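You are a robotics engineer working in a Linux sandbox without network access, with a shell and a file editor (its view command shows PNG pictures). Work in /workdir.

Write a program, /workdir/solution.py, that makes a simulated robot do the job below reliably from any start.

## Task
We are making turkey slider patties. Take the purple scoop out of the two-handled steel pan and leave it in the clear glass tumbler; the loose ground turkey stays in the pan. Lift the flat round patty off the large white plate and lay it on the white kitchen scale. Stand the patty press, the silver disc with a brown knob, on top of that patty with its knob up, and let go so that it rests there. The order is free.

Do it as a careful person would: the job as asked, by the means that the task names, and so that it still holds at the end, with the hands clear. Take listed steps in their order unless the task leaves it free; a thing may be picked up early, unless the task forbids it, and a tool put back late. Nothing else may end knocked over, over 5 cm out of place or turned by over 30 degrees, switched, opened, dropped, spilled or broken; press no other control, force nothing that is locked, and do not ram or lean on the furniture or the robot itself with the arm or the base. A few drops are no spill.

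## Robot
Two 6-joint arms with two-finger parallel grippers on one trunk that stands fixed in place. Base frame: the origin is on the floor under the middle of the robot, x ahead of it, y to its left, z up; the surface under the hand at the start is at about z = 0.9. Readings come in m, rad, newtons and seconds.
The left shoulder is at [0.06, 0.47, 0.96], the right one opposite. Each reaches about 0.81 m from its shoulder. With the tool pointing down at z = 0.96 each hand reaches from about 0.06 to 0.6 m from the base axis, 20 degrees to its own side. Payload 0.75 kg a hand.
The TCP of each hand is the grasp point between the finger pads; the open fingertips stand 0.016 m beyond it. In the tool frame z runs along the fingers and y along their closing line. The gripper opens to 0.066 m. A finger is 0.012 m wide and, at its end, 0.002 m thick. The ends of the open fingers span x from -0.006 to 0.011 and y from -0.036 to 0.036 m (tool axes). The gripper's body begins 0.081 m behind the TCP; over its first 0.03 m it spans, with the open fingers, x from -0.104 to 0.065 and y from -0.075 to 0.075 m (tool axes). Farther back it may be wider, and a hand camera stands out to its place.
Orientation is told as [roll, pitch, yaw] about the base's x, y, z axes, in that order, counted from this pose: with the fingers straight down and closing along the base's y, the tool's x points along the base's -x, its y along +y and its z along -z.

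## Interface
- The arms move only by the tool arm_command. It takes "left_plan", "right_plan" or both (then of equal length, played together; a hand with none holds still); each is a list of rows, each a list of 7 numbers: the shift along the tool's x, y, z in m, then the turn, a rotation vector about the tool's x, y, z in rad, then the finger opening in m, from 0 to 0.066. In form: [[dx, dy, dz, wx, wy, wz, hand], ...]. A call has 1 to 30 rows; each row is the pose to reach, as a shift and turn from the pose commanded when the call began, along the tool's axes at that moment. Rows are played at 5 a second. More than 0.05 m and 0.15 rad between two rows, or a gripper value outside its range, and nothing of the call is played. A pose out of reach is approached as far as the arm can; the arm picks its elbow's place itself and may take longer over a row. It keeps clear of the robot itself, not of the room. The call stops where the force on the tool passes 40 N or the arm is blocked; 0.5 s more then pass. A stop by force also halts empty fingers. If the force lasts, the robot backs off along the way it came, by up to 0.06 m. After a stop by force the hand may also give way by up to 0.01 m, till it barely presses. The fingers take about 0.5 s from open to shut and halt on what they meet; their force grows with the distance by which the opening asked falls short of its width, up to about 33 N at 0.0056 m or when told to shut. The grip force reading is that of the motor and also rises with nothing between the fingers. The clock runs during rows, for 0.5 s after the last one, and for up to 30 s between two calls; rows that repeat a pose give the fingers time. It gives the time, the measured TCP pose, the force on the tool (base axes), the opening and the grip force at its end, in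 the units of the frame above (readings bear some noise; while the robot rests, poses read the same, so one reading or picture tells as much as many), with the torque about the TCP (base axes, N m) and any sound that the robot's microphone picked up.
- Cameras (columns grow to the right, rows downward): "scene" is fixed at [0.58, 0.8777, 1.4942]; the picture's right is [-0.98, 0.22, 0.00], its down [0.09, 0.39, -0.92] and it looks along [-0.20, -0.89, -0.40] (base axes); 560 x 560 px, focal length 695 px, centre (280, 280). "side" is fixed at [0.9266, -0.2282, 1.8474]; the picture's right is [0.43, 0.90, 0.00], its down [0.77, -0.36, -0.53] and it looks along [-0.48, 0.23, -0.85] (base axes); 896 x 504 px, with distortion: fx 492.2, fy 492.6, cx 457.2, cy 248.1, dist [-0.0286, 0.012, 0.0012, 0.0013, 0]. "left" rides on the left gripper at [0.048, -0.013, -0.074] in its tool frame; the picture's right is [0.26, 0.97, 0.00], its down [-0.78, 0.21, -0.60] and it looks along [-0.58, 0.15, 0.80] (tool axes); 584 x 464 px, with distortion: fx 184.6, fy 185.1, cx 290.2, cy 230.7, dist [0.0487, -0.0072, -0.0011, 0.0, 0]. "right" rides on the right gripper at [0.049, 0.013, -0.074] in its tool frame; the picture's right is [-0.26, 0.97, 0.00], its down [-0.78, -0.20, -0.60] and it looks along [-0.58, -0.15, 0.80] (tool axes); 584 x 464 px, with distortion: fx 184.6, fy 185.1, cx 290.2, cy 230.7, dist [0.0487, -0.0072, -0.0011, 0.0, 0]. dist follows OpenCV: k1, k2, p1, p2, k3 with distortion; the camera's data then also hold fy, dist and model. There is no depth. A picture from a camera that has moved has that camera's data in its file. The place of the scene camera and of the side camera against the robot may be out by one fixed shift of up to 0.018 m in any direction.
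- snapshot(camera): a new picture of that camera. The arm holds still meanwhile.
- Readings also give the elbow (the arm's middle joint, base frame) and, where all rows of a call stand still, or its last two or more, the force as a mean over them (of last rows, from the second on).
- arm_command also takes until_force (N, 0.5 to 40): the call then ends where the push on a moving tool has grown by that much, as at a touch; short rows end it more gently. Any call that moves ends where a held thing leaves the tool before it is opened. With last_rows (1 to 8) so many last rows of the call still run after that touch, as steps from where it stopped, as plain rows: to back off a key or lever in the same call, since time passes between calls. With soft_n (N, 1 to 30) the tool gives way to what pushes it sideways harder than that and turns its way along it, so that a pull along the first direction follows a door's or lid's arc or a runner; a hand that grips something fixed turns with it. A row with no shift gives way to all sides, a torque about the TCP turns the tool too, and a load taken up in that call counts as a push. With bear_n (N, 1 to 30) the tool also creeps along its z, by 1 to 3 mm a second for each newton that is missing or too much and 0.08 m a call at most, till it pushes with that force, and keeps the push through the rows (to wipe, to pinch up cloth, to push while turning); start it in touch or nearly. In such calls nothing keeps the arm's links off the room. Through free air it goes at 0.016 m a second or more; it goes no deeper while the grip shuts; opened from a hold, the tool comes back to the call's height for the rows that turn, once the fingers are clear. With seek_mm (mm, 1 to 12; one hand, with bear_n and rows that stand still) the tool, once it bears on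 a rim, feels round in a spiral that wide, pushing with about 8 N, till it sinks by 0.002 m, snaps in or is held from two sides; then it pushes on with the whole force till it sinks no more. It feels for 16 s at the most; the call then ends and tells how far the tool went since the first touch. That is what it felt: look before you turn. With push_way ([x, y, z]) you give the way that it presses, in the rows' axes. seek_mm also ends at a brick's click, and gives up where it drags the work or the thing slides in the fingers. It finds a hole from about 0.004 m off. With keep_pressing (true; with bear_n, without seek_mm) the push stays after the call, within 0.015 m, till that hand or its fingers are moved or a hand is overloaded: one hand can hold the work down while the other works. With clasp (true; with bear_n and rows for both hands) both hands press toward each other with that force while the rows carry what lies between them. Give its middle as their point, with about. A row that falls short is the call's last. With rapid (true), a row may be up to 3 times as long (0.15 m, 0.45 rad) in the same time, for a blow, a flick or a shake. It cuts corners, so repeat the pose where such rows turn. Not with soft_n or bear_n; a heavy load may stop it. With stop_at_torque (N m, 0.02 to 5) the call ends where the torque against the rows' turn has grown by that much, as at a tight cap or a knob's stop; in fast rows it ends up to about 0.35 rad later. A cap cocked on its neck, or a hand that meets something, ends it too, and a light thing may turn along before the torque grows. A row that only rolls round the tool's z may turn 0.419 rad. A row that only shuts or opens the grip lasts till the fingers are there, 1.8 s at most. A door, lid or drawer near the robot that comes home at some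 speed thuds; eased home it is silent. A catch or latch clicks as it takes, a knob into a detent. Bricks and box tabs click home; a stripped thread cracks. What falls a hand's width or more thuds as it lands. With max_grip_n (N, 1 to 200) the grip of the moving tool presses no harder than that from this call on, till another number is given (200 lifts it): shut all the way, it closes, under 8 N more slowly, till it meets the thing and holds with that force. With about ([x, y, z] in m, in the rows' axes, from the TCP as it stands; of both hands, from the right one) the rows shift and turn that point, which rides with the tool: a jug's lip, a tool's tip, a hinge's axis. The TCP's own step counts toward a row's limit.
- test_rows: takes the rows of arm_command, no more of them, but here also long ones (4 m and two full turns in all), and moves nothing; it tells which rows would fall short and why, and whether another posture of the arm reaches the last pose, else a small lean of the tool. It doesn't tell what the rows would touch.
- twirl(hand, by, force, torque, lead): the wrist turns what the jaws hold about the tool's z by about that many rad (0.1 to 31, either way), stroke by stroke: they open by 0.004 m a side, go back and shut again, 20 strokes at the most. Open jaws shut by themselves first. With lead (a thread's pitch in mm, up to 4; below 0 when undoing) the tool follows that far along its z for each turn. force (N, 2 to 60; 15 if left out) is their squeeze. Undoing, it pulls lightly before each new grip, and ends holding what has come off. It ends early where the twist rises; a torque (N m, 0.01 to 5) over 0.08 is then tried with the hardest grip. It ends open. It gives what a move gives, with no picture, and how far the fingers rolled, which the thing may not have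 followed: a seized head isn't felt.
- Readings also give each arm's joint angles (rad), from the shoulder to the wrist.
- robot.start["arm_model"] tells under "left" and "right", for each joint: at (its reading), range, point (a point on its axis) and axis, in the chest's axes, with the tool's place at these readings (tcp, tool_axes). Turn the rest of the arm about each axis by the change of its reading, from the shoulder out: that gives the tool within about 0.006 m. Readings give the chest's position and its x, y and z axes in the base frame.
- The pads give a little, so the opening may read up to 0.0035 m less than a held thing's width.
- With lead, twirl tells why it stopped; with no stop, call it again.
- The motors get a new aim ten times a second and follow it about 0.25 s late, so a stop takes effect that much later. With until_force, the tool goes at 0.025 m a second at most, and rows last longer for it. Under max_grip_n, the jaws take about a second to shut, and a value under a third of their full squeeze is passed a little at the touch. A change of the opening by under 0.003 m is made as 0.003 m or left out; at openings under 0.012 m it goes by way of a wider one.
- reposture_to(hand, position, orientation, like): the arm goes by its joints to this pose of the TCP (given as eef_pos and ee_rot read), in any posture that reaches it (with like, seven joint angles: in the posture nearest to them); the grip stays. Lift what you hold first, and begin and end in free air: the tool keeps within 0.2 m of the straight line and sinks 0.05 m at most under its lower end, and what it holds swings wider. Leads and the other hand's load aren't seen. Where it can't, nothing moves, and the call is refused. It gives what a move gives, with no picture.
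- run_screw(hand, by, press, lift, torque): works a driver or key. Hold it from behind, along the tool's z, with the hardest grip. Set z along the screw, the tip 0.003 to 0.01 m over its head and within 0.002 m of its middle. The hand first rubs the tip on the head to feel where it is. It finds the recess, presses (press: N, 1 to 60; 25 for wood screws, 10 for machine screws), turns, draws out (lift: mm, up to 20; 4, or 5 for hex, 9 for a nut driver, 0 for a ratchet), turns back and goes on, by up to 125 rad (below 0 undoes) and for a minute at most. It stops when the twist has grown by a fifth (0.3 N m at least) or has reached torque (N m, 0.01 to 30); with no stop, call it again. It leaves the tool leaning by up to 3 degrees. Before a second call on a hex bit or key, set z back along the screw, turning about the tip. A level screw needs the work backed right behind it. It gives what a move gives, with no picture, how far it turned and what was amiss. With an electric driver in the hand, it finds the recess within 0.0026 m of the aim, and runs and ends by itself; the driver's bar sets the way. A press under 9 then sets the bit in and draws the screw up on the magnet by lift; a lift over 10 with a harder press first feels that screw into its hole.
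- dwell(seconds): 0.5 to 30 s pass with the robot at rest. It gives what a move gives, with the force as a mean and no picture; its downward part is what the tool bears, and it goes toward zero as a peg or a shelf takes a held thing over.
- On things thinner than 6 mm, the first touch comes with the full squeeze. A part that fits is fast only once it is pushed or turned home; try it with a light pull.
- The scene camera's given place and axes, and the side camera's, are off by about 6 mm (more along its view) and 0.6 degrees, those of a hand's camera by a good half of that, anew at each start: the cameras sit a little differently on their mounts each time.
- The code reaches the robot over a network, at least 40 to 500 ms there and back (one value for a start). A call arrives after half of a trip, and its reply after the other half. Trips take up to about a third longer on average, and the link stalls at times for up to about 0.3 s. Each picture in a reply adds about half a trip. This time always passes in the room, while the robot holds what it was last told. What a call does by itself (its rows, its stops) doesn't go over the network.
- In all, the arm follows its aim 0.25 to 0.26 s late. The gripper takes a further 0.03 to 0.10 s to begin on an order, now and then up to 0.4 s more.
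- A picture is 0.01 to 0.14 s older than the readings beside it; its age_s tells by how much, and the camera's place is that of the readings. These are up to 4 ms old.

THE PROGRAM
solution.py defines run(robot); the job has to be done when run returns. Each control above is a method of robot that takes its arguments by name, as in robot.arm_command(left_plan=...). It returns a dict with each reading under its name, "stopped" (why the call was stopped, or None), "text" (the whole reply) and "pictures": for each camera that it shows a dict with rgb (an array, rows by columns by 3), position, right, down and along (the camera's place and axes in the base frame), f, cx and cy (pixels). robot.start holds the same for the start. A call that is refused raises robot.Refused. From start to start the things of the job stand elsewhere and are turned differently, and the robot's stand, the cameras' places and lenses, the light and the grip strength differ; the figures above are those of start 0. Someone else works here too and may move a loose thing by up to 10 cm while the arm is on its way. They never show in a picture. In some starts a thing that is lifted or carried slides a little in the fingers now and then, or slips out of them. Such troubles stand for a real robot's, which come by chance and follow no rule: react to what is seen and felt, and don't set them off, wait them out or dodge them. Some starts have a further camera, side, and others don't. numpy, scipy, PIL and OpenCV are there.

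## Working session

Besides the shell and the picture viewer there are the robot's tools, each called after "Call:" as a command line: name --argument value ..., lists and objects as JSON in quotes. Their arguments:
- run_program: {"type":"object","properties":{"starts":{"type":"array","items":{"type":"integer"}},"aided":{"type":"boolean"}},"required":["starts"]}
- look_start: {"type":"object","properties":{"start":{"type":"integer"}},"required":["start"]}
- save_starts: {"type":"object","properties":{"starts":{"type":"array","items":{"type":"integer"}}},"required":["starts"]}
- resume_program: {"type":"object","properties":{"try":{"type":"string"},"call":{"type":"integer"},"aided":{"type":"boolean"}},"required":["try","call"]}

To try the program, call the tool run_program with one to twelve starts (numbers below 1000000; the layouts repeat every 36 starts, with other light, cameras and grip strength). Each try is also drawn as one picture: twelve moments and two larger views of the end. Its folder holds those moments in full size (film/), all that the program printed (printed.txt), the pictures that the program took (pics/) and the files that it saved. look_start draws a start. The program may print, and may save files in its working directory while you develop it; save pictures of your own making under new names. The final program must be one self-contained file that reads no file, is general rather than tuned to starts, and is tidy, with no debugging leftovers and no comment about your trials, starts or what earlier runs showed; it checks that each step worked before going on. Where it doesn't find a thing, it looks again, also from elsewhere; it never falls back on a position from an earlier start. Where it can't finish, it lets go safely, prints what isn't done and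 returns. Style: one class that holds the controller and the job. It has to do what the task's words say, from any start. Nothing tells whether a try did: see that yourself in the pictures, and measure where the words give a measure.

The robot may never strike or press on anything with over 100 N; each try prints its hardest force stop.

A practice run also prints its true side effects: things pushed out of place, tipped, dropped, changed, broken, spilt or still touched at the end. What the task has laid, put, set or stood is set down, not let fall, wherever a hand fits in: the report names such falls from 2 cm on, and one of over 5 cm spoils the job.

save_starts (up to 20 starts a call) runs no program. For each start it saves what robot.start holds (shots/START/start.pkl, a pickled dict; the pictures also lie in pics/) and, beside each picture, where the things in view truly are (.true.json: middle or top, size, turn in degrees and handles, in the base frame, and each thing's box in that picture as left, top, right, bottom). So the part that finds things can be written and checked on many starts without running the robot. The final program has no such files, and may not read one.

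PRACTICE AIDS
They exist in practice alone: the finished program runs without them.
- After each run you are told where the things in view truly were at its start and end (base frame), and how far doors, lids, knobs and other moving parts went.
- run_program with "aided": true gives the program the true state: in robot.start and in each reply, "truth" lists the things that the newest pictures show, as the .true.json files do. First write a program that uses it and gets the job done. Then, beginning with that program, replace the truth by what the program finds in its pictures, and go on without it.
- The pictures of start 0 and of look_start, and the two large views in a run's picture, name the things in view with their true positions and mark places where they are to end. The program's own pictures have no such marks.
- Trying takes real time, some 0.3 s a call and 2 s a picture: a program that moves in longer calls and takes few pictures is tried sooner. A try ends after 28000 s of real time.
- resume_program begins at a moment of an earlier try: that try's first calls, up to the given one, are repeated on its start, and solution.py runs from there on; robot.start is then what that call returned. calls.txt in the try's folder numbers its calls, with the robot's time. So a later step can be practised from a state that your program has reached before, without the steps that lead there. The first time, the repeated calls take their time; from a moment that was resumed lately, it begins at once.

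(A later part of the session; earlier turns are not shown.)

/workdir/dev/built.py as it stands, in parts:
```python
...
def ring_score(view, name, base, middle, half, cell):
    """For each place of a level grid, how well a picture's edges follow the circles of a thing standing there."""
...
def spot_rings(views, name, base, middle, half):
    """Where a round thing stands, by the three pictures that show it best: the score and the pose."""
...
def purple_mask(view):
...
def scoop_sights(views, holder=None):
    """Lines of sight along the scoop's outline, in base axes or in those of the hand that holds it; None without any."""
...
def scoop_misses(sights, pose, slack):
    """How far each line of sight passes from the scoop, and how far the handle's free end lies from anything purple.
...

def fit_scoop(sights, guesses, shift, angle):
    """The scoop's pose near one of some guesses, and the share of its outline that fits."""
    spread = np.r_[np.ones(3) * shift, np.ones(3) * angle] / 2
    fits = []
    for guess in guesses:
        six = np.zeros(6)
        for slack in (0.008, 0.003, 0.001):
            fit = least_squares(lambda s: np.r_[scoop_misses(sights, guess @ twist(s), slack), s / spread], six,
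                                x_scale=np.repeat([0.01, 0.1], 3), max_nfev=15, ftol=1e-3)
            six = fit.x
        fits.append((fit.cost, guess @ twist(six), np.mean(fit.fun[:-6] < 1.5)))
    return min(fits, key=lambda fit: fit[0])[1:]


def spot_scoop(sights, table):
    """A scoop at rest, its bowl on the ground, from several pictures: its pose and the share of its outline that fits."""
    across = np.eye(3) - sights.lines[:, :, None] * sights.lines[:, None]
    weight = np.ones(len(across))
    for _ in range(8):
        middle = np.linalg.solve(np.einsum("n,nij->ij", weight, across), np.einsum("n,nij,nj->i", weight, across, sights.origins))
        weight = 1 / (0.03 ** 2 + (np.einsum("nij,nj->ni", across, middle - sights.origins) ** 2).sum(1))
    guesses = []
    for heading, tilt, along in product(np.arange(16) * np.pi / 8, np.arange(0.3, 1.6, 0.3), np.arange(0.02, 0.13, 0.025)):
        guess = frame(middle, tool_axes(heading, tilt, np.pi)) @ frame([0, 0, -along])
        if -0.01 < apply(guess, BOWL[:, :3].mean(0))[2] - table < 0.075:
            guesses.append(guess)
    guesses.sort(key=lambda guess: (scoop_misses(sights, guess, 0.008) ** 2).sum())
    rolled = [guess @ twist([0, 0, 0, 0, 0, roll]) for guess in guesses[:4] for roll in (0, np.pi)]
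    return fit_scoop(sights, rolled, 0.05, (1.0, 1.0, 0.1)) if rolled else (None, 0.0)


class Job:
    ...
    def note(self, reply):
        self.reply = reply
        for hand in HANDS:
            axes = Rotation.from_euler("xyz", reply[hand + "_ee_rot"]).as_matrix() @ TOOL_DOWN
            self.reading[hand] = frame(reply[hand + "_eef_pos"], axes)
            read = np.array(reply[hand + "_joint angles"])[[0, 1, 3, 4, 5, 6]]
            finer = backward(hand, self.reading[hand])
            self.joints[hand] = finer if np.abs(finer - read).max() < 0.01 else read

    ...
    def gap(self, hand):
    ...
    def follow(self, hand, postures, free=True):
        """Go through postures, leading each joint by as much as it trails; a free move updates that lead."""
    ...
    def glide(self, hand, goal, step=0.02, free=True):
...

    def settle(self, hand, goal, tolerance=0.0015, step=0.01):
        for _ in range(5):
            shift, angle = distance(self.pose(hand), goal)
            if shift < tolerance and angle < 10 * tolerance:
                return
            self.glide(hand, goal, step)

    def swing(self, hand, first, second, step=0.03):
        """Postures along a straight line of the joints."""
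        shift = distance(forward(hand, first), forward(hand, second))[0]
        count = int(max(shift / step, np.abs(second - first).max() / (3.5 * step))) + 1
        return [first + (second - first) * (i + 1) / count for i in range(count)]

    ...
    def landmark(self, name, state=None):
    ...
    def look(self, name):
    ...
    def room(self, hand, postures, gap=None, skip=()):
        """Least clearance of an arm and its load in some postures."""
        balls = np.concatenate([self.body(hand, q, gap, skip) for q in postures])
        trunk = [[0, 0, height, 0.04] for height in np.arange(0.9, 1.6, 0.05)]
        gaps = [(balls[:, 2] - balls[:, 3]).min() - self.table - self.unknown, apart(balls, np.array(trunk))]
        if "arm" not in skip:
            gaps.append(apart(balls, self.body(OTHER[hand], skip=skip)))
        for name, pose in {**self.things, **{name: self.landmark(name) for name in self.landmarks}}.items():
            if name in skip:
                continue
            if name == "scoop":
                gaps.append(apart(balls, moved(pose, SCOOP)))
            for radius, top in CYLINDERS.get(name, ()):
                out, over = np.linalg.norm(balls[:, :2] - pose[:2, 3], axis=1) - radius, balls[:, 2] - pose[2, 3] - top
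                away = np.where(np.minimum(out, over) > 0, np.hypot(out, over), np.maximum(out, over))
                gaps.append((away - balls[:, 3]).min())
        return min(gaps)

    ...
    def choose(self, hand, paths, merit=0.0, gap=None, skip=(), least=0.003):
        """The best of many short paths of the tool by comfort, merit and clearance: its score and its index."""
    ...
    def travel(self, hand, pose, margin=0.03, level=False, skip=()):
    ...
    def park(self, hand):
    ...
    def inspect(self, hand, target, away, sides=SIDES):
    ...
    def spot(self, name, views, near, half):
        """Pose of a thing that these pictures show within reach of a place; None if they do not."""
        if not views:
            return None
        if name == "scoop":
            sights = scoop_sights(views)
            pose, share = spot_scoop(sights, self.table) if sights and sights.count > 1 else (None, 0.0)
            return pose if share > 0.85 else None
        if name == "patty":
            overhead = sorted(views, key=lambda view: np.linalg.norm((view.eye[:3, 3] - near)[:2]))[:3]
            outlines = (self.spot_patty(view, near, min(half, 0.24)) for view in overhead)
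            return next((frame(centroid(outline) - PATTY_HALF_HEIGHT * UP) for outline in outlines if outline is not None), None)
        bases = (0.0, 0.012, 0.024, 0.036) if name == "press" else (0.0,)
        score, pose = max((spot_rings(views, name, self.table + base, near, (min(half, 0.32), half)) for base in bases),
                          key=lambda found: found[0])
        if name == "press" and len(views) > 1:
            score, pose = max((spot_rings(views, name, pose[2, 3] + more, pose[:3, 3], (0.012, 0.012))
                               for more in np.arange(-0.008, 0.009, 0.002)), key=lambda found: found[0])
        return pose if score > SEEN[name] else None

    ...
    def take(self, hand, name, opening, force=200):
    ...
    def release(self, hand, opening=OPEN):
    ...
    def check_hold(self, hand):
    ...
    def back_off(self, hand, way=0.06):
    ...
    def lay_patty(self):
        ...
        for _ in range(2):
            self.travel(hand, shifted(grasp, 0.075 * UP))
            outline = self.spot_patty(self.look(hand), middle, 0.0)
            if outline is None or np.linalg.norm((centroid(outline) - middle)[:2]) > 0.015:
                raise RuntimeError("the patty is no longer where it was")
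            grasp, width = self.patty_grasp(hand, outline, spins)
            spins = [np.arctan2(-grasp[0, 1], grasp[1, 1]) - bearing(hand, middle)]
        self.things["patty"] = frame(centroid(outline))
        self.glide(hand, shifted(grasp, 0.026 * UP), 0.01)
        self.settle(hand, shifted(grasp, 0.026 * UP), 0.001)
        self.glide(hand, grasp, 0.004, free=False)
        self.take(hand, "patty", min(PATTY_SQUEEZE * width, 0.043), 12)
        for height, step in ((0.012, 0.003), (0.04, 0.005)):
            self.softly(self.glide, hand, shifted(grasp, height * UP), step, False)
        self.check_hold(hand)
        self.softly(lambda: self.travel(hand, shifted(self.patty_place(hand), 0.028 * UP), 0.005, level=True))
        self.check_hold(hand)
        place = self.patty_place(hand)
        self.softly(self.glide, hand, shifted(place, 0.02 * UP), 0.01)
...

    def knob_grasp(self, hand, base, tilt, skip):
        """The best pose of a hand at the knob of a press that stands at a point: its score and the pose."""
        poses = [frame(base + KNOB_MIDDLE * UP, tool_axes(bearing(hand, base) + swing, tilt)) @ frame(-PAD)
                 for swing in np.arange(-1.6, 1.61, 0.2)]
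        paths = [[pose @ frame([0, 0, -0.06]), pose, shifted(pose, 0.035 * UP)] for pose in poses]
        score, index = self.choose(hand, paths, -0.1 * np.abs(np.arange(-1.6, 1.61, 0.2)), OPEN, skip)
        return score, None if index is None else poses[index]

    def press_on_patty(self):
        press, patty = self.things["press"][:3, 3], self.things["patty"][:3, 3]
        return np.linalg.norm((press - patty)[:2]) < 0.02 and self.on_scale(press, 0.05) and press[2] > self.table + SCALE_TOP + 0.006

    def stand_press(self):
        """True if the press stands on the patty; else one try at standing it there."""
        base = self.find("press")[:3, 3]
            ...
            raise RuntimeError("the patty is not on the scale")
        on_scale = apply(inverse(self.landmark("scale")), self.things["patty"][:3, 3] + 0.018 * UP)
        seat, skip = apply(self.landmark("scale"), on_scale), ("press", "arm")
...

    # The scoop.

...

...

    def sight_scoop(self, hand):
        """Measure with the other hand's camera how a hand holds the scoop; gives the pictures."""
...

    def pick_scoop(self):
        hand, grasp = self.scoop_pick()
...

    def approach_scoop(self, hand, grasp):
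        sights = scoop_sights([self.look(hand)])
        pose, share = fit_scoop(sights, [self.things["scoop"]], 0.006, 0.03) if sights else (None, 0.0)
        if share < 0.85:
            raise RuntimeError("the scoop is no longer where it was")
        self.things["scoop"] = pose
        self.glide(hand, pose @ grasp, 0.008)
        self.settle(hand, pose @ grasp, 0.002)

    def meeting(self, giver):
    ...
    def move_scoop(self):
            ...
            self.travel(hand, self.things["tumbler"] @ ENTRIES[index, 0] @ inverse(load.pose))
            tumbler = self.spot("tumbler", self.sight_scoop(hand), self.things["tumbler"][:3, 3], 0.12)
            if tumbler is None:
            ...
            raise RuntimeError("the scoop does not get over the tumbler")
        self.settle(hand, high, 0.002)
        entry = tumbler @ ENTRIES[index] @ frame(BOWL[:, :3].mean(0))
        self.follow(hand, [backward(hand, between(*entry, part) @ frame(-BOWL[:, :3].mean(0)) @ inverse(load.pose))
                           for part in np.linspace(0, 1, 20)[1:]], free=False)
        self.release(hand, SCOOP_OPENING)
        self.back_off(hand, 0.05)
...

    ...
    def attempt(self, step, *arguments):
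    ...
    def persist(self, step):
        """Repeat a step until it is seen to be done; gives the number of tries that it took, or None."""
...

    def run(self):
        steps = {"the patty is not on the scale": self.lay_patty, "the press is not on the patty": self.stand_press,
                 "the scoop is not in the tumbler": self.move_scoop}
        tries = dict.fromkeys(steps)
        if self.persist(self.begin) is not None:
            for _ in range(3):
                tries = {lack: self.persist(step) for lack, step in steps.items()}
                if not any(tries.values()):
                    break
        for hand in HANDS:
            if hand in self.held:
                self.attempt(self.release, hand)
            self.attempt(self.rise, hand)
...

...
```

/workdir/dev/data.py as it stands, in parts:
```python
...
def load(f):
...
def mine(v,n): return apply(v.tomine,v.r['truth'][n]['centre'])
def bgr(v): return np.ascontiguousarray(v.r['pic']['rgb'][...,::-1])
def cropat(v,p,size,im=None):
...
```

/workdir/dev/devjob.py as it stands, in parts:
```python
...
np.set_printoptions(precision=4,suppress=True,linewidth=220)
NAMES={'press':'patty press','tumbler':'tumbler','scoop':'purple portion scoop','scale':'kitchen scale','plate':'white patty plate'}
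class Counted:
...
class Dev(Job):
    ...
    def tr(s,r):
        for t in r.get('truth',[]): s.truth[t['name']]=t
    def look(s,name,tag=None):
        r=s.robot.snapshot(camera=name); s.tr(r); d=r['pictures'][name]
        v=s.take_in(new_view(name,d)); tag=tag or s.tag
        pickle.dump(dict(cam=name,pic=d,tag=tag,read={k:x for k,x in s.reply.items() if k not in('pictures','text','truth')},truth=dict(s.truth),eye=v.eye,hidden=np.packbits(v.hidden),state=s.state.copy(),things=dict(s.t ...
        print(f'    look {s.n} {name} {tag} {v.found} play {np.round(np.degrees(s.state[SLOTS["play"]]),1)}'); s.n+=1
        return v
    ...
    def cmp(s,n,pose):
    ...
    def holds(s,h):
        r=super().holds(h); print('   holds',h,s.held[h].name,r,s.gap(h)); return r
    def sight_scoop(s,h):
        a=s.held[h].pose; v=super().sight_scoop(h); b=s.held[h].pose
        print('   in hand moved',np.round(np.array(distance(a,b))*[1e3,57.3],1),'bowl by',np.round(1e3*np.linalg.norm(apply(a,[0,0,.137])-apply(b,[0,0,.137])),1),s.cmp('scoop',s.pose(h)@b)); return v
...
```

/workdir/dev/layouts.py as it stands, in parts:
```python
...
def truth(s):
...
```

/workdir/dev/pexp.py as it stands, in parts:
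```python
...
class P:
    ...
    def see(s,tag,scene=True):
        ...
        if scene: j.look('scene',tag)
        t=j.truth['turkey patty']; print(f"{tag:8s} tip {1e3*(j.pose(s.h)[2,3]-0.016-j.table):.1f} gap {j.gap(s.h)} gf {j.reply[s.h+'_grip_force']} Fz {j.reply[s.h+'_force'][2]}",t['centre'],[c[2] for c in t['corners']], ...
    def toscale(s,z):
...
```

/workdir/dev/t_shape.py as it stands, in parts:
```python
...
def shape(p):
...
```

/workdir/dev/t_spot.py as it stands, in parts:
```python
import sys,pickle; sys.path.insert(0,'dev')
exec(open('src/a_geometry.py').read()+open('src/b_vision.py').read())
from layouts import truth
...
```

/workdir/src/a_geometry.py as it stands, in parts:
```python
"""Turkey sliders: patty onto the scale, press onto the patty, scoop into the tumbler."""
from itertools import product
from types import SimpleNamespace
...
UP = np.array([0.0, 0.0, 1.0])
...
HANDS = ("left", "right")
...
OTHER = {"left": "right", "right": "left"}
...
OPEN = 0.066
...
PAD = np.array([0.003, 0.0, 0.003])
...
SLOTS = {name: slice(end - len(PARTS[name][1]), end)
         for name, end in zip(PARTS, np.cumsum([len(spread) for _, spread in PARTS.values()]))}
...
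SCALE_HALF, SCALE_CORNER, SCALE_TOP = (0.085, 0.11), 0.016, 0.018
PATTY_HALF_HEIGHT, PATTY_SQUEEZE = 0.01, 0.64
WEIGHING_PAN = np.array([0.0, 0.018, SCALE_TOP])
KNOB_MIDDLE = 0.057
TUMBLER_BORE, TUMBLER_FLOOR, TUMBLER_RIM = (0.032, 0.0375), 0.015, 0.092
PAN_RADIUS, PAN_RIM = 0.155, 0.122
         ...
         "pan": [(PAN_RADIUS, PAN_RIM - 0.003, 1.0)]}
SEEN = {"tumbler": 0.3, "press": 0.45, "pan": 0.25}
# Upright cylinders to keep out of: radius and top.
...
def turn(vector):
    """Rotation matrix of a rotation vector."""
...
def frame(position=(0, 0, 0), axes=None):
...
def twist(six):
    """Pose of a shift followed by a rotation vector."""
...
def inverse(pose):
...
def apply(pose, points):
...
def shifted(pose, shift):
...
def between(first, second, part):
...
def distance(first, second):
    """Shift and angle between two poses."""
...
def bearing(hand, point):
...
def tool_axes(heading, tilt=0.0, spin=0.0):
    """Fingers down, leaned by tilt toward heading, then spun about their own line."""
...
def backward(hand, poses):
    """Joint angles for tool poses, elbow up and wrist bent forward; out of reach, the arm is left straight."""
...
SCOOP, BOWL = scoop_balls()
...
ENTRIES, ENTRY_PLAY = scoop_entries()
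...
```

```bash
cd /workdir; cat dev/mont.py dev/snaps.py; cat > dev/sn.py <<'E'
from data import *
run=sys.argv[1]; what=sys.argv[2]; size=float(sys.argv[3]); ims=[]
for n in sys.argv[4:]:
    v=load(glob.glob(f'runs/{run}*/snap{int(n):03d}_*.pkl')[0] if '_' not in run else glob.glob(f'runs/{run}/snap{int(n):03d}_*.pkl')[0])
    if what=='all': im=bgr(v)
    else:
        name={'press':'patty press','tumbler':'tumbler','scoop':'purple portion scoop','patty':'turkey patty'}[what]
        im=cropat(v,mine(v,name),size)
    im=cv2.resize(im,(int(400*im.shape[1]/im.shape[0]),400),interpolation=cv2.INTER_CUBIC) if what!='all' else cv2.resize(im,(504,400))
    cv2.putText(im,f'{n} {v.name}',(4,16),0,0.55,(0,255,0),1); ims.append(im)
k=3 if what=='all' else 4
while len(ims)%k: ims.append(ims[0]*0)
cv2.imwrite('pics/sn.png',np.vstack([np.hstack(ims[i:i+k]) for i in range(0,len(ims),k)]))
E
python dev/sn.py 025 patty 0.09 19 22 29 30 31 38 39 87; cp pics/sn.png pics/sn1.png; python dev/sn.py 025 tumbler 0.12 32 33 34 46 47 48 59 60 61 89 90 91
```

```text
import sys,cv2,numpy as np
def mont(files,cols,w,out,labels=None):
    ims=[]
    for i,f in enumerate(files):
        im=cv2.imread(f) if isinstance(f,str) else f
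        h=int(im.shape[0]*w/im.shape[1])
        im=cv2.resize(im,(w,h),interpolation=cv2.INTER_AREA if w<im.shape[1] else cv2.INTER_CUBIC)
        if labels: cv2.putText(im,str(labels[i]),(4,16),0,0.55,(0,255,255),2)
        ims.append(im)
    H=max(i.shape[0] for i in ims)
    rows=(len(ims)+cols-1)//cols
    M=np.zeros((rows*H,cols*w,3),np.uint8)
    for i,im in enumerate(ims): M[i//cols*H:i//cols*H+im.shape[0],i%cols*w:i%cols*w+w]=im
    cv2.imwrite(out,M)
if __name__=='__main__':
    mont(sys.argv[4:],int(sys.argv[2]),int(sys.argv[3]),sys.argv[1],[f.split('/')[-1][:-4] for f in sys.argv[4:]])
import sys,glob,pickle; sys.path.insert(0,'dev')
from mont import *
F=[f for a in sys.argv[4:] for f in sorted(glob.glob(a))]
I=[pickle.load(open(f,'rb'))['pic']['rgb'][...,::-1].copy() for f in F]
mont(I,int(sys.argv[2]),int(sys.argv[3]),sys.argv[1],[f.split('/')[-1][4:-4] for f in F])
```

View /workdir/pics/sn1.png

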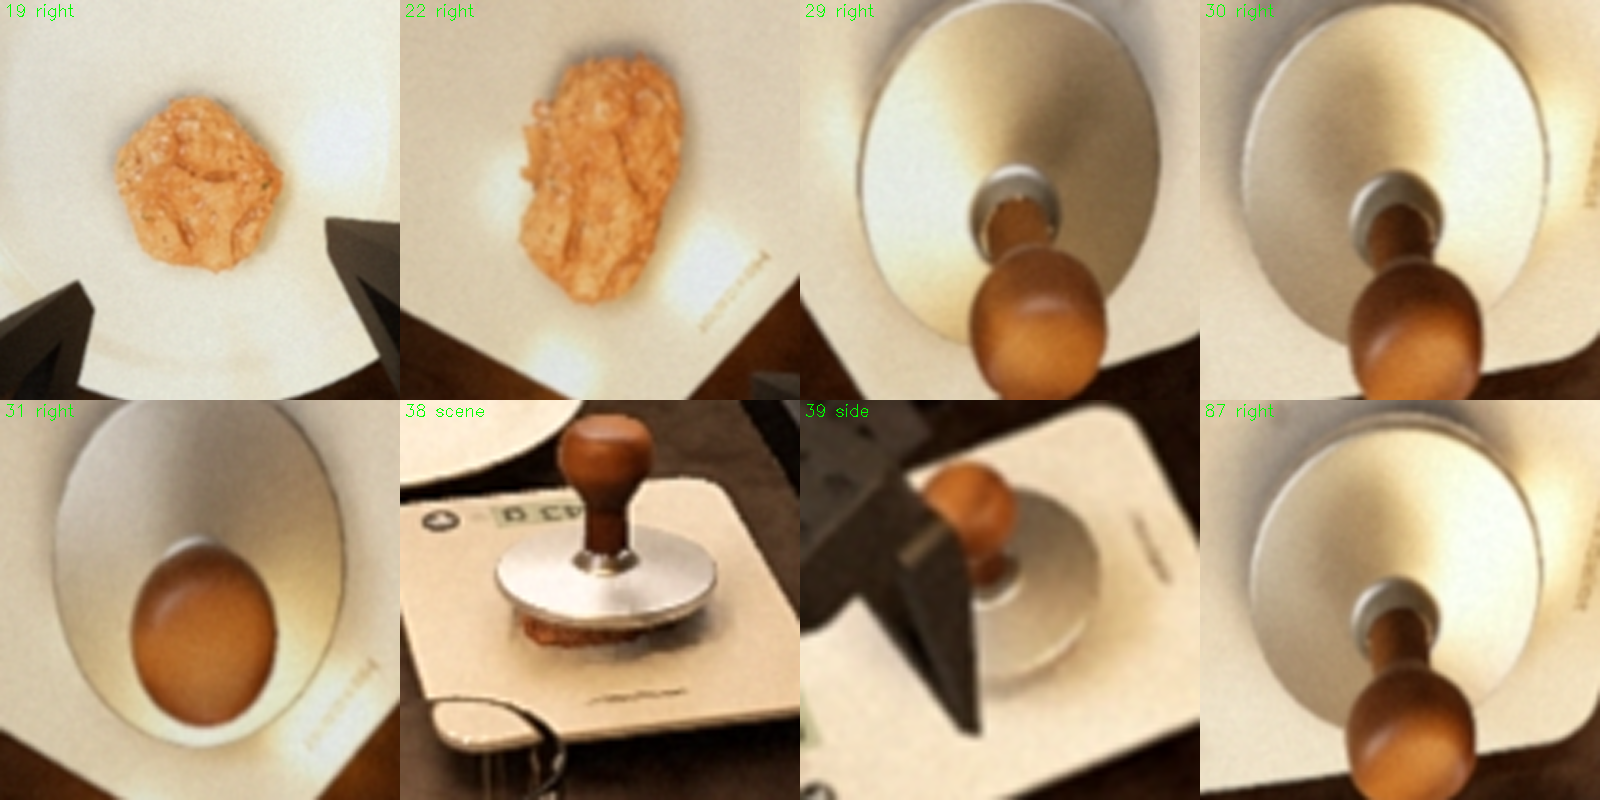

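View /workdir/pics/sn.png

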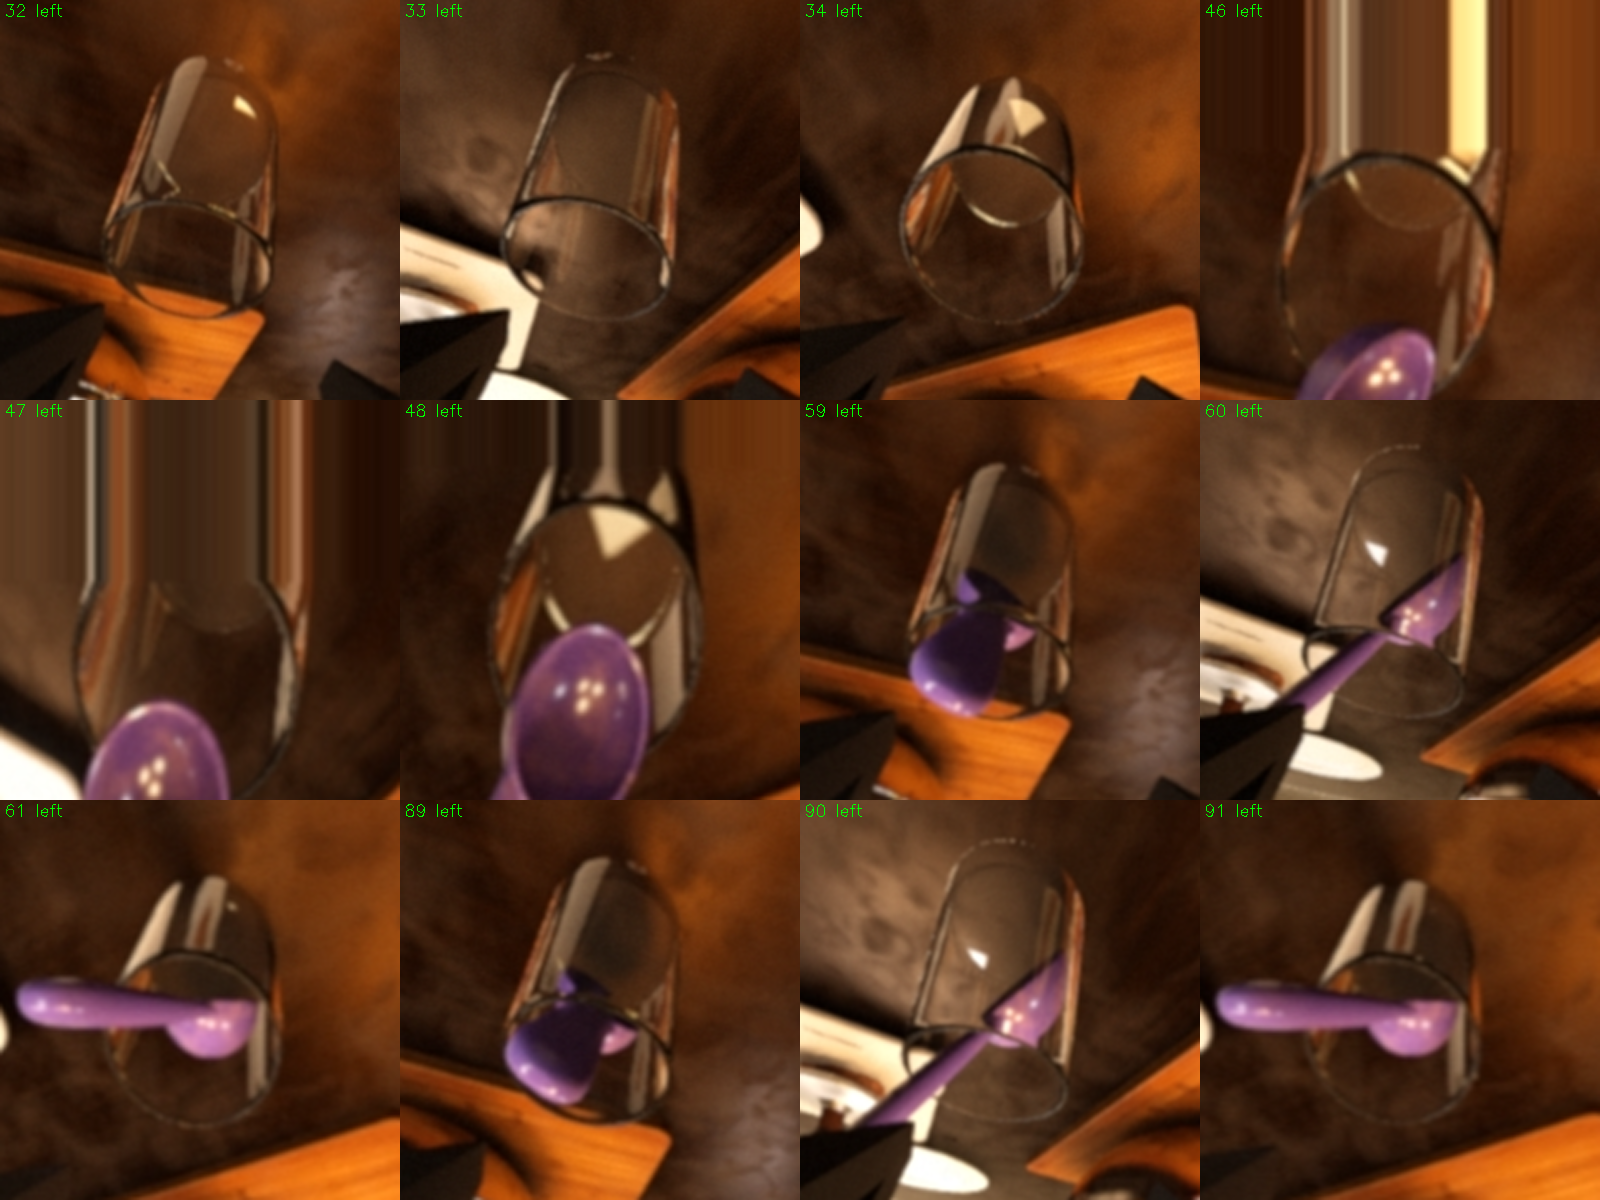

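```bash
cd /workdir; cat > dev/t_tum.py <<'E'
from data import *
import built
def L(run,ns): return [load(glob.glob(f'runs/{run}/snap{n:03d}_*.pkl')[0]) for n in ns]
rng=np.random.default_rng(0)
for ns in [(32,33,34),(41,42,43),(41,42,43,44,45),(46,47,48),(46,47,48,49,50),(59,60,61),(70,71,72),(83,84,85),(89,90,91),(92,93,94,95,96),(92,93,94,95)]:
    V=L('025_start0',ns); t=mine(V[0],'tumbler'); out=[]
    for mask in (0,1):
        if mask:
            for v in V: v.shade[cv2.dilate(purple_mask(v).astype(np.uint8),np.ones((5,5)))>0]=np.nan
        s,p=spot_rings(V,'tumbler',V[0].table,t,(0.01,0.01))
        per=[ring_score(v,'tumbler',v.table,p[:3,3],(0.001,0.001),0.001)[0].max() for v in V]
        sc,g=zip(*[ring_score(v,'tumbler',v.table,t,(0.12,0.12),0.001) for v in V]); S=np.sort(sc,0)[-3:].mean(0); far=np.linalg.norm(g[0][...,:2]-t[:2],axis=-1)>0.012
        out.append(f'{s:.2f} {np.round(per,2)} {np.round((p[:2,3]-t[:2])*1e3,1)} false {S[far].max():.2f} p99 {np.percentile(S[far],99):.2f}')
    print(ns,*out,sep='\n    ')
E
python dev/t_tum.py; grep -h . runs/025_start0/calls.txt | tail -3; python - <<'E'
import pickle,glob
r=pickle.load(open(sorted(glob.glob('/workdir/runs/025_start0/snap096*'))[0],'rb'))
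for k in ('patty press','purple portion scoop','turkey patty'): print(r['truth'][k])
E
```

```text
(32, 33, 34)
    0.45 [0.41 0.43 0.48] [0. 2.] false 0.14 p99 0.08
    0.45 [0.41 0.43 0.48] [0. 2.] false 0.14 p99 0.08
(41, 42, 43)
    0.33 [0.38 0.24 0.37] [-1.  2.] false 0.14 p99 0.10
    0.33 [0.38 0.24 0.36] [-1.  2.] false 0.15 p99 0.09
(41, 42, 43, 44, 45)
    0.43 [0.38 0.24 0.37 0.46 0.25] [-1.  2.] false 0.15 p99 0.11
    0.43 [0.38 0.24 0.36 0.46 0.24] [-1.  2.] false 0.15 p99 0.10
(46, 47, 48)
    0.26 [0.29 0.16 0.32] [0. 2.] false 0.11 p99 0.08
    0.27 [0.3  0.18 0.3 ] [0. 2.] false 0.11 p99 0.06
(46, 47, 48, 49, 50)
    0.38 [0.26 0.17 0.32 0.43 0.32] [1. 3.] false 0.14 p99 0.10
    0.38 [0.27 0.18 0.3  0.44 0.27] [1. 3.] false 0.14 p99 0.09
(59, 60, 61)
    0.29 [0.27 0.31 0.28] [-1.  1.] false 0.17 p99 0.10
    0.30 [0.24 0.33 0.34] [-1.  2.] false 0.14 p99 0.09
(70, 71, 72)
    0.28 [0.27 0.29 0.26] [-1.  2.] false 0.15 p99 0.10
    0.29 [0.27 0.29 0.31] [-1.  2.] false 0.13 p99 0.09
(83, 84, 85)
    0.29 [0.26 0.28 0.28] [-1.  2.] false 0.16 p99 0.10
    0.31 [0.28 0.31 0.32] [-1.  2.] false 0.13 p99 0.09
(89, 90, 91)
    0.34 [0.41 0.3  0.25] [-1.  1.] false 0.14 p99 0.10
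    0.32 [0.29 0.33 0.3 ] [0. 2.] false 0.12 p99 0.08
(92, 93, 94, 95, 96)
    0.34 [0.3  0.32 0.3  0.28 0.29] [-1.  2.] false 0.18 p99 0.12
    0.36 [0.3  0.32 0.34 0.32 0.2 ] [-1.  2.] false 0.15 p99 0.10
(92, 93, 94, 95)
    0.34 [0.3  0.32 0.3  0.28] [-1.  2.] false 0.18 p99 0.12
    0.36 [0.3  0.32 0.34 0.32] [-1.  2.] false 0.15 p99 0.09
265 660.7 s snapshot
266 666.0 s arm_command
267 667.3 s arm_command
{'name': 'patty press', 'centre': [0.366, -0.116, 0.972], 'size': [0.098, 0.098, 0.075], 'yaw': 162.0, 'tilt': 3, 'foot_top_z': [0.932, 1.012]}
{'name': 'purple portion scoop', 'centre': [0.456, 0.097, 0.986], 'size': [0.164, 0.049, 0.026], 'yaw': 9.0, 'tilt': 119, 'foot_top_z': [0.904, 1.068]}
{'name': 'turkey patty', 'centre': [0.37, -0.111, 0.926], 'corners': [[0.404, -0.119, 0.922], [0.39, -0.084, 0.927], [0.331, -0.107, 0.927], [0.349, -0.136, 0.919]], 'top_z': 0.935}
```

```bash
cd /workdir; cat dev/t_dbg.py | head -8; cat > dev/t_roll.py <<'E'
from data import *
def L(run,ns): return [load(glob.glob(f'runs/{run}/snap{n:03d}_*.pkl')[0]) for n in ns]
def fit(sights,guess,shift,angle):
    spread = np.r_[np.ones(3) * shift, np.ones(3) * angle] / 2; six=np.zeros(6)
    for slack in (0.008, 0.003, 0.001):
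        f = least_squares(lambda s: np.r_[scoop_misses(sights, guess @ twist(s), slack), s / spread], six, x_scale=np.repeat([0.01, 0.1], 3), max_nfev=15, ftol=1e-3); six=f.x
    return f.cost,guess@twist(six)
sets=[('025_start0',range(35,40)),('025_start0',range(1,17)),('025_start0',range(92,97))]
for run,ns in sets:
    V=L(run,ns); S=scoop_sights(V); p,_=spot_scoop(S,V[0].table); t=mine(V[0],'purple portion scoop')
    for roll in (0,np.pi):
        c,q=fit(S,p@twist([0,0,0,0,0,roll]),0.05,(1,1,0.1)); print(run,ns,len(S.blur),f'{c:.1f}',np.round(q[:3,0],2),np.round(q[:3,2],2),np.round((apply(q,[-.0065,0,.082])-t)*1e3,1))
E
python dev/t_roll.py; python dev/sn.py 025 scoop 0.13 35 36 37 38 39 40 41 42
```

```text
from t_find import *
def true_scoop(v):
    t=v.r['truth']['purple portion scoop']; ax=tool_axes(np.radians(t['yaw']),np.radians(90-t['tilt']),np.pi); return v.tomine@frame(t['centre'],ax)@frame([0.0065,0,-0.082])
if __name__=='__main__':
  ims=[]
  for R in ['runs/023_start27','runs/023_start28']:
    V=[load(f) for f in sorted(glob.glob(R+'/snap*'))]; regauge(V); T=true_scoop(V[-1])
    cl=[v for v in V if v.tag in('scoop','handle')]; cal=[v for v in V if v.tag in('cal','first') or v.name=='scene']
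025_start0 range(35, 40) 211 28.7 [-0.63 -0.49 -0.6 ] [ 0.43  0.42 -0.8 ] [ 8.3  3.8 10. ]
025_start0 range(35, 40) 211 28.6 [0.63 0.49 0.6 ] [ 0.43  0.42 -0.8 ] [ 1.6 -1.6  3.5]
025_start0 range(1, 17) 509 117.0 [0.73 0.34 0.59] [ 0.43  0.45 -0.78] [10.1 -7.1  2.7]
025_start0 range(1, 17) 509 117.2 [-0.72 -0.34 -0.6 ] [ 0.43  0.46 -0.78] [18.5 -3.   9.6]
025_start0 range(92, 97) 249 59.3 [-0.81  0.04 -0.59] [ 0.59  0.08 -0.8 ] [0.1 2.6 3.7]
025_start0 range(92, 97) 249 90.7 [ 0.8  -0.08  0.6 ] [ 0.6   0.07 -0.79] [-6.6  3.  -0.7]
```

View /workdir/pics/sn.png

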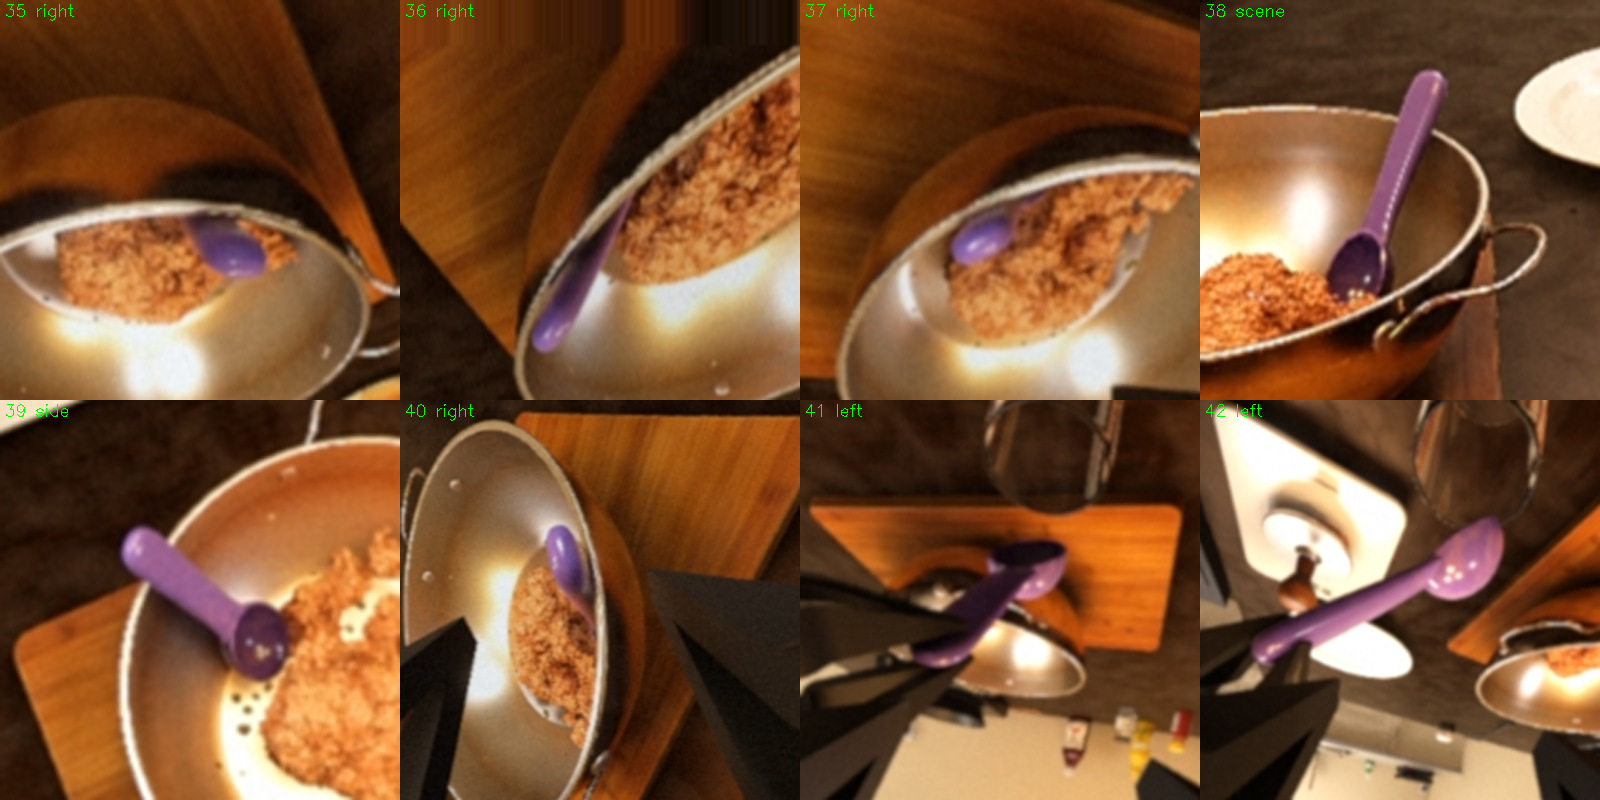

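```bash
cd /workdir; python - <<'E'
def sub(p,*pairs):
    s=open(p).read()
    for a,b in zip(pairs[::2],pairs[1::2]):
        assert s.count(a)==1,(p,a,s.count(a)); s=s.replace(a,b)
    open(p,'w').write(s)
open('dev/sub.py','w').write('''def sub(p,*pairs):
    s=open(p).read()
    for a,b in zip(pairs[::2],pairs[1::2]):
        assert s.count(a)==1,(p,a,s.count(a)); s=s.replace(a,b)
    open(p,'w').write(s)
def cut(p,a,b,new):
    s=open(p).read(); i=s.index(a); j=s.index(b,i) if b else len(s); open(p,'w').write(s[:i]+new+s[j:])
''')
import sys; sys.path.insert(0,'dev')
from sub import *
sub('src/a_geometry.py','"tumbler": 0.3,','"tumbler": 0.23,','(0.032, 0.0375), 0.015, 0.092','(0.032, 0.0375), 0.013, 0.092','from itertools import product','from itertools import cycle, islice, product')
cut('src/b_vision.py','def fit_scoop','def spot_scoop','''def fit_scoop(sights, guesses, shift, angle, rolls=(0.0, np.pi)):
    """The scoop's pose near one of some guesses, or turned over if that fits clearly better; None if none fits."""
    spread = np.r_[np.ones(3) * shift, np.ones(3) * angle] / 2
    fits = []
    for guess, roll in product(guesses, rolls):
        guess, six = guess @ twist([0, 0, 0, 0, 0, roll]), np.zeros(6)
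        for slack in (0.008, 0.003, 0.001):
            fit = least_squares(lambda s: np.r_[scoop_misses(sights, guess @ twist(s), slack), s / spread], six,
                                x_scale=np.repeat([0.01, 0.1], 3), max_nfev=15, ftol=1e-3)
            six = fit.x
        if np.mean(fit.fun[:-6] < 1.5) > 0.85:
            fits.append((fit.cost * (1.1 if roll else 1.0), guess @ twist(six)))
    return min(fits, key=lambda fit: fit[0], default=(0, None))[1]


''')
sub('src/b_vision.py','''its bowl on the ground, from several pictures: its pose and the share of its outline that fits."""''','''its bowl low and most likely facing up, from several pictures; None if none fits."""''',
'''    rolled = [guess @ twist([0, 0, 0, 0, 0, roll]) for guess in guesses[:4] for roll in (0, np.pi)]
    return fit_scoop(sights, rolled, 0.05, (1.0, 1.0, 0.1)) if rolled else (None, 0.0)''','''    return fit_scoop(sights, guesses[:4], 0.05, (1.0, 1.0, 0.1))''')
cut('src/c_arms.py','    def settle','    def swing','''    def approach(self, hand, goal, tolerance=0.003):
        """Go straight to a goal. The joints stick on small moves, so a miss is mended by backing off and coming again."""
        start = self.pose(hand)
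        near = between(goal, start, min(0.02 / distance(start, goal)[0], 0.8))
        for _ in range(3):
            self.glide(hand, near, 0.008)
            self.glide(hand, goal, 0.005)
            if distance(self.pose(hand), goal)[0] < tolerance:
                return

''')
sub('src/f_finding.py','''            pose, share = spot_scoop(sights, self.table) if sights and sights.count > 1 else (None, 0.0)
            return pose if share > 0.85 else None
''','''            return spot_scoop(sights, self.table) if sights and sights.count > 1 else None
''','''            if name == "scoop":
                views += [self.look(camera) for camera in self.fixed]
''','''            if name in ("scoop", "tumbler"):
                views += [self.look(camera) for camera in self.fixed]
''')
sub('src/g_job.py','''        self.glide(hand, shifted(grasp, 0.026 * UP), 0.01)
        self.settle(hand, shifted(grasp, 0.026 * UP), 0.001)
''','''        self.approach(hand, shifted(grasp, 0.024 * UP), 0.002)
''')
cut('src/g_job.py','    def knob_grasp','    def press_on_patty','''    def at_knob(self, hand, base, hold):
        """The best pose of a hand that holds the press like this while it stands at a point: its score and the pose."""
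        swings = np.arange(-1.6, 1.61, 0.2)
        poses = [frame(base, turn([0, 0, bearing(hand, base) + swing])) @ hold for swing in swings]
        paths = [[pose @ frame([0, 0, -0.06]), pose, shifted(pose, 0.035 * UP)] for pose in poses]
        score, index = self.choose(hand, paths, -0.1 * np.abs(swings), OPEN, ("press", "arm"))
        return score, None if index is None else poses[index]

    def over_patty(self, hand, seat, hold, height):
        pose = self.at_knob(hand, apply(self.landmark("scale"), seat), hold)[1]
        if pose is None:
            raise RuntimeError("the patty is out of reach")
        return shifted(pose, height * UP)

''')
cut('src/g_job.py','        on_scale = apply(inverse(self.landmark("scale")), self.things["patty"]','    # The scoop.','''        seat = apply(inverse(self.landmark("scale")), self.things["patty"][:3, 3] + PATTY_HEIGHT * UP)
        holds = {tilt: frame(KNOB_MIDDLE * UP, tool_axes(0, tilt)) @ frame(-PAD) for tilt in np.arange(0, 1.21, 0.1)}
        ends = (base, apply(self.landmark("scale"), seat))
        score, hand, tilt = max((min(self.at_knob(hand, end, holds[tilt])[0] for end in ends) - tilt, hand, tilt)
                                for hand, tilt in product(HANDS, holds))
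        if not np.isfinite(score):
            raise RuntimeError("the press is out of reach")
        self.park(OTHER[hand])
        grasp = self.at_knob(hand, base, holds[tilt])[1]
        self.travel(hand, grasp @ frame([0, 0, -0.06]))
        score, seen = spot_rings([self.look(hand)], "press", base[2], base, (0.02, 0.02))
        if score < SEEN["press"]:
            raise RuntimeError("the press is no longer where it was")
        grasp = shifted(grasp, seen[:3, 3] - base)
        self.things["press"] = grasp @ inverse(holds[tilt])
        self.approach(hand, grasp)
        self.take(hand, "press", 0.0)
        self.check_hold(hand)
        hold = inverse(self.held[hand].pose)
        self.glide(hand, shifted(grasp, 0.03 * UP), 0.005, free=False)
        self.travel(hand, self.over_patty(hand, seat, hold, 0.025), 0.008, level=True)
        for camera in (hand, *self.fixed):
            self.look(camera)
        self.check_hold(hand)
        self.glide(hand, self.over_patty(hand, seat, hold, 0.012), 0.006)
        self.glide(hand, self.over_patty(hand, seat, hold, 0.0), 0.003, free=False)
        self.release(hand)
        self.back_off(hand)
        return False

''')
sub('src/a_geometry.py','PATTY_HALF_HEIGHT, PATTY_SQUEEZE = 0.01, 0.64','PATTY_HEIGHT, PATTY_MIDDLE, PATTY_SQUEEZE = 0.018, 0.01, 0.64')
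for f in ('f_finding','g_job'):
    p=f'src/{f}.py'; s=open(p).read().replace('PATTY_HALF_HEIGHT','PATTY_MIDDLE'); open(p,'w').write(s)
cut('src/g_job.py','    def sight_scoop','    def pick_scoop','''    def sight_scoop(self, hand, below=0.0):
        """Measure with the other hand's camera how a hand holds the scoop; gives the pictures."""
        load = self.held[hand]
        target = apply(self.pose(hand) @ load.pose, [0, 0, 0.11]) - below * UP
        views = self.inspect(OTHER[hand], target, 0.22, ((0.6, 0.8, 0), (-0.6, 0.8, 0), (0, 0.5, 0)))
        views += [self.look(camera) for camera in self.fixed]
        self.check_hold(hand)
        sights = scoop_sights(views, hand)
        pose = fit_scoop(sights, [load.pose], 0.02, 0.4) if sights else None
        if pose is None:
            raise RuntimeError(f"the scoop is not to be seen in the {hand} hand")
        load.pose = pose
        return views

''')
sub('src/g_job.py','''        pose, share = fit_scoop(sights, [self.things["scoop"]], 0.006, 0.03) if sights else (None, 0.0)
        if share < 0.85:
''','''        pose = fit_scoop(sights, [self.things["scoop"]], 0.006, 0.03, (0.0,)) if sights else None
        if pose is None:
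''','''        self.glide(hand, pose @ grasp, 0.008)
        self.settle(hand, pose @ grasp, 0.002)
''','''        self.approach(hand, pose @ grasp)
''','self.spot("tumbler", self.sight_scoop(hand),','self.spot("tumbler", self.sight_scoop(hand, 0.05),',
'''        self.settle(hand, high, 0.002)
        entry = tumbler @ ENTRIES[index] @ frame(BOWL[:, :3].mean(0))
        self.follow(hand, [backward(hand, between(*entry, part) @ frame(-BOWL[:, :3].mean(0)) @ inverse(load.pose))
                           for part in np.linspace(0, 1, 20)[1:]], free=False)
''','''        bowl = frame(BOWL[:, :3].mean(0))
        entry = [between(*(tumbler @ ENTRIES[index] @ bowl), part) @ inverse(load.pose @ bowl) for part in np.linspace(0, 1, 21)]
        self.glide(hand, entry[0], 0.008)
        self.glide(hand, entry[3], 0.005)
        self.follow(hand, backward(hand, np.array(entry[4:])), free=False)
''')
cut('src/h_run.py','    def run(self)','        for hand in HANDS:\n            if hand in self.held:\n                self.attempt(self.release','''    def run(self):
        """Take the steps in turn until all three stand checked without anything being touched in between."""
        steps = {"the patty is not on the scale": self.lay_patty, "the press is not on the patty": self.stand_press,
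                 "the scoop is not in the tumbler": self.move_scoop}
        tries, calm = dict.fromkeys(steps), 0
        if self.persist(self.begin) is not None:
            for lack in islice(cycle(steps), 3 * len(steps)):
                tries[lack] = self.persist(steps[lack])
                calm = {0: calm + 1, None: 0}.get(tries[lack], 1)
                if calm == len(steps):
                    break
''')
sub('dev/devjob.py','def sight_scoop(s,h):\n        a=s.held[h].pose; v=super().sight_scoop(h);','def sight_scoop(s,h,*k):\n        a=s.held[h].pose; v=super().sight_scoop(h,*k);',
"        for t in r.get('truth',[]): s.truth[t['name']]=t\n","""        for t in r.get('truth',[]):
            o=s.truth.get(t['name']); s.truth[t['name']]=t
            if o and 'centre' in t and np.linalg.norm(np.subtract(o['centre'],t['centre']))>0.004 and not any(l.name in t['name'] for l in s.held.values()):
                print('   MOVED',t['name'],o['centre'],'->',t['centre'],t.get('tilt'),'call',s.robot.calls,'tools',[s.pose(h)[:3,3].round(2) for h in HANDS])
""","""print(f'    look {s.n} {name} {tag} {v.found} play {np.round(np.degrees(s.state[SLOTS["play"]]),1)}')""","""print(f'    look {s.n} {name} {v.found}')""")
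sub('dev/devjob.py',"r=super().holds(h); print('   holds',h,s.held[h].name,r,s.gap(h)); return r","r=super().holds(h); l=s.held[h]; print('   holds',h,l.name,r,s.gap(h),s.cmp(l.name,s.pose(h)@l.pose)); return r")
E
./build.sh; python -m pyflakes dev/built.py 2>&1 | head
```

```text
python3.13: No module named pyflakes
```

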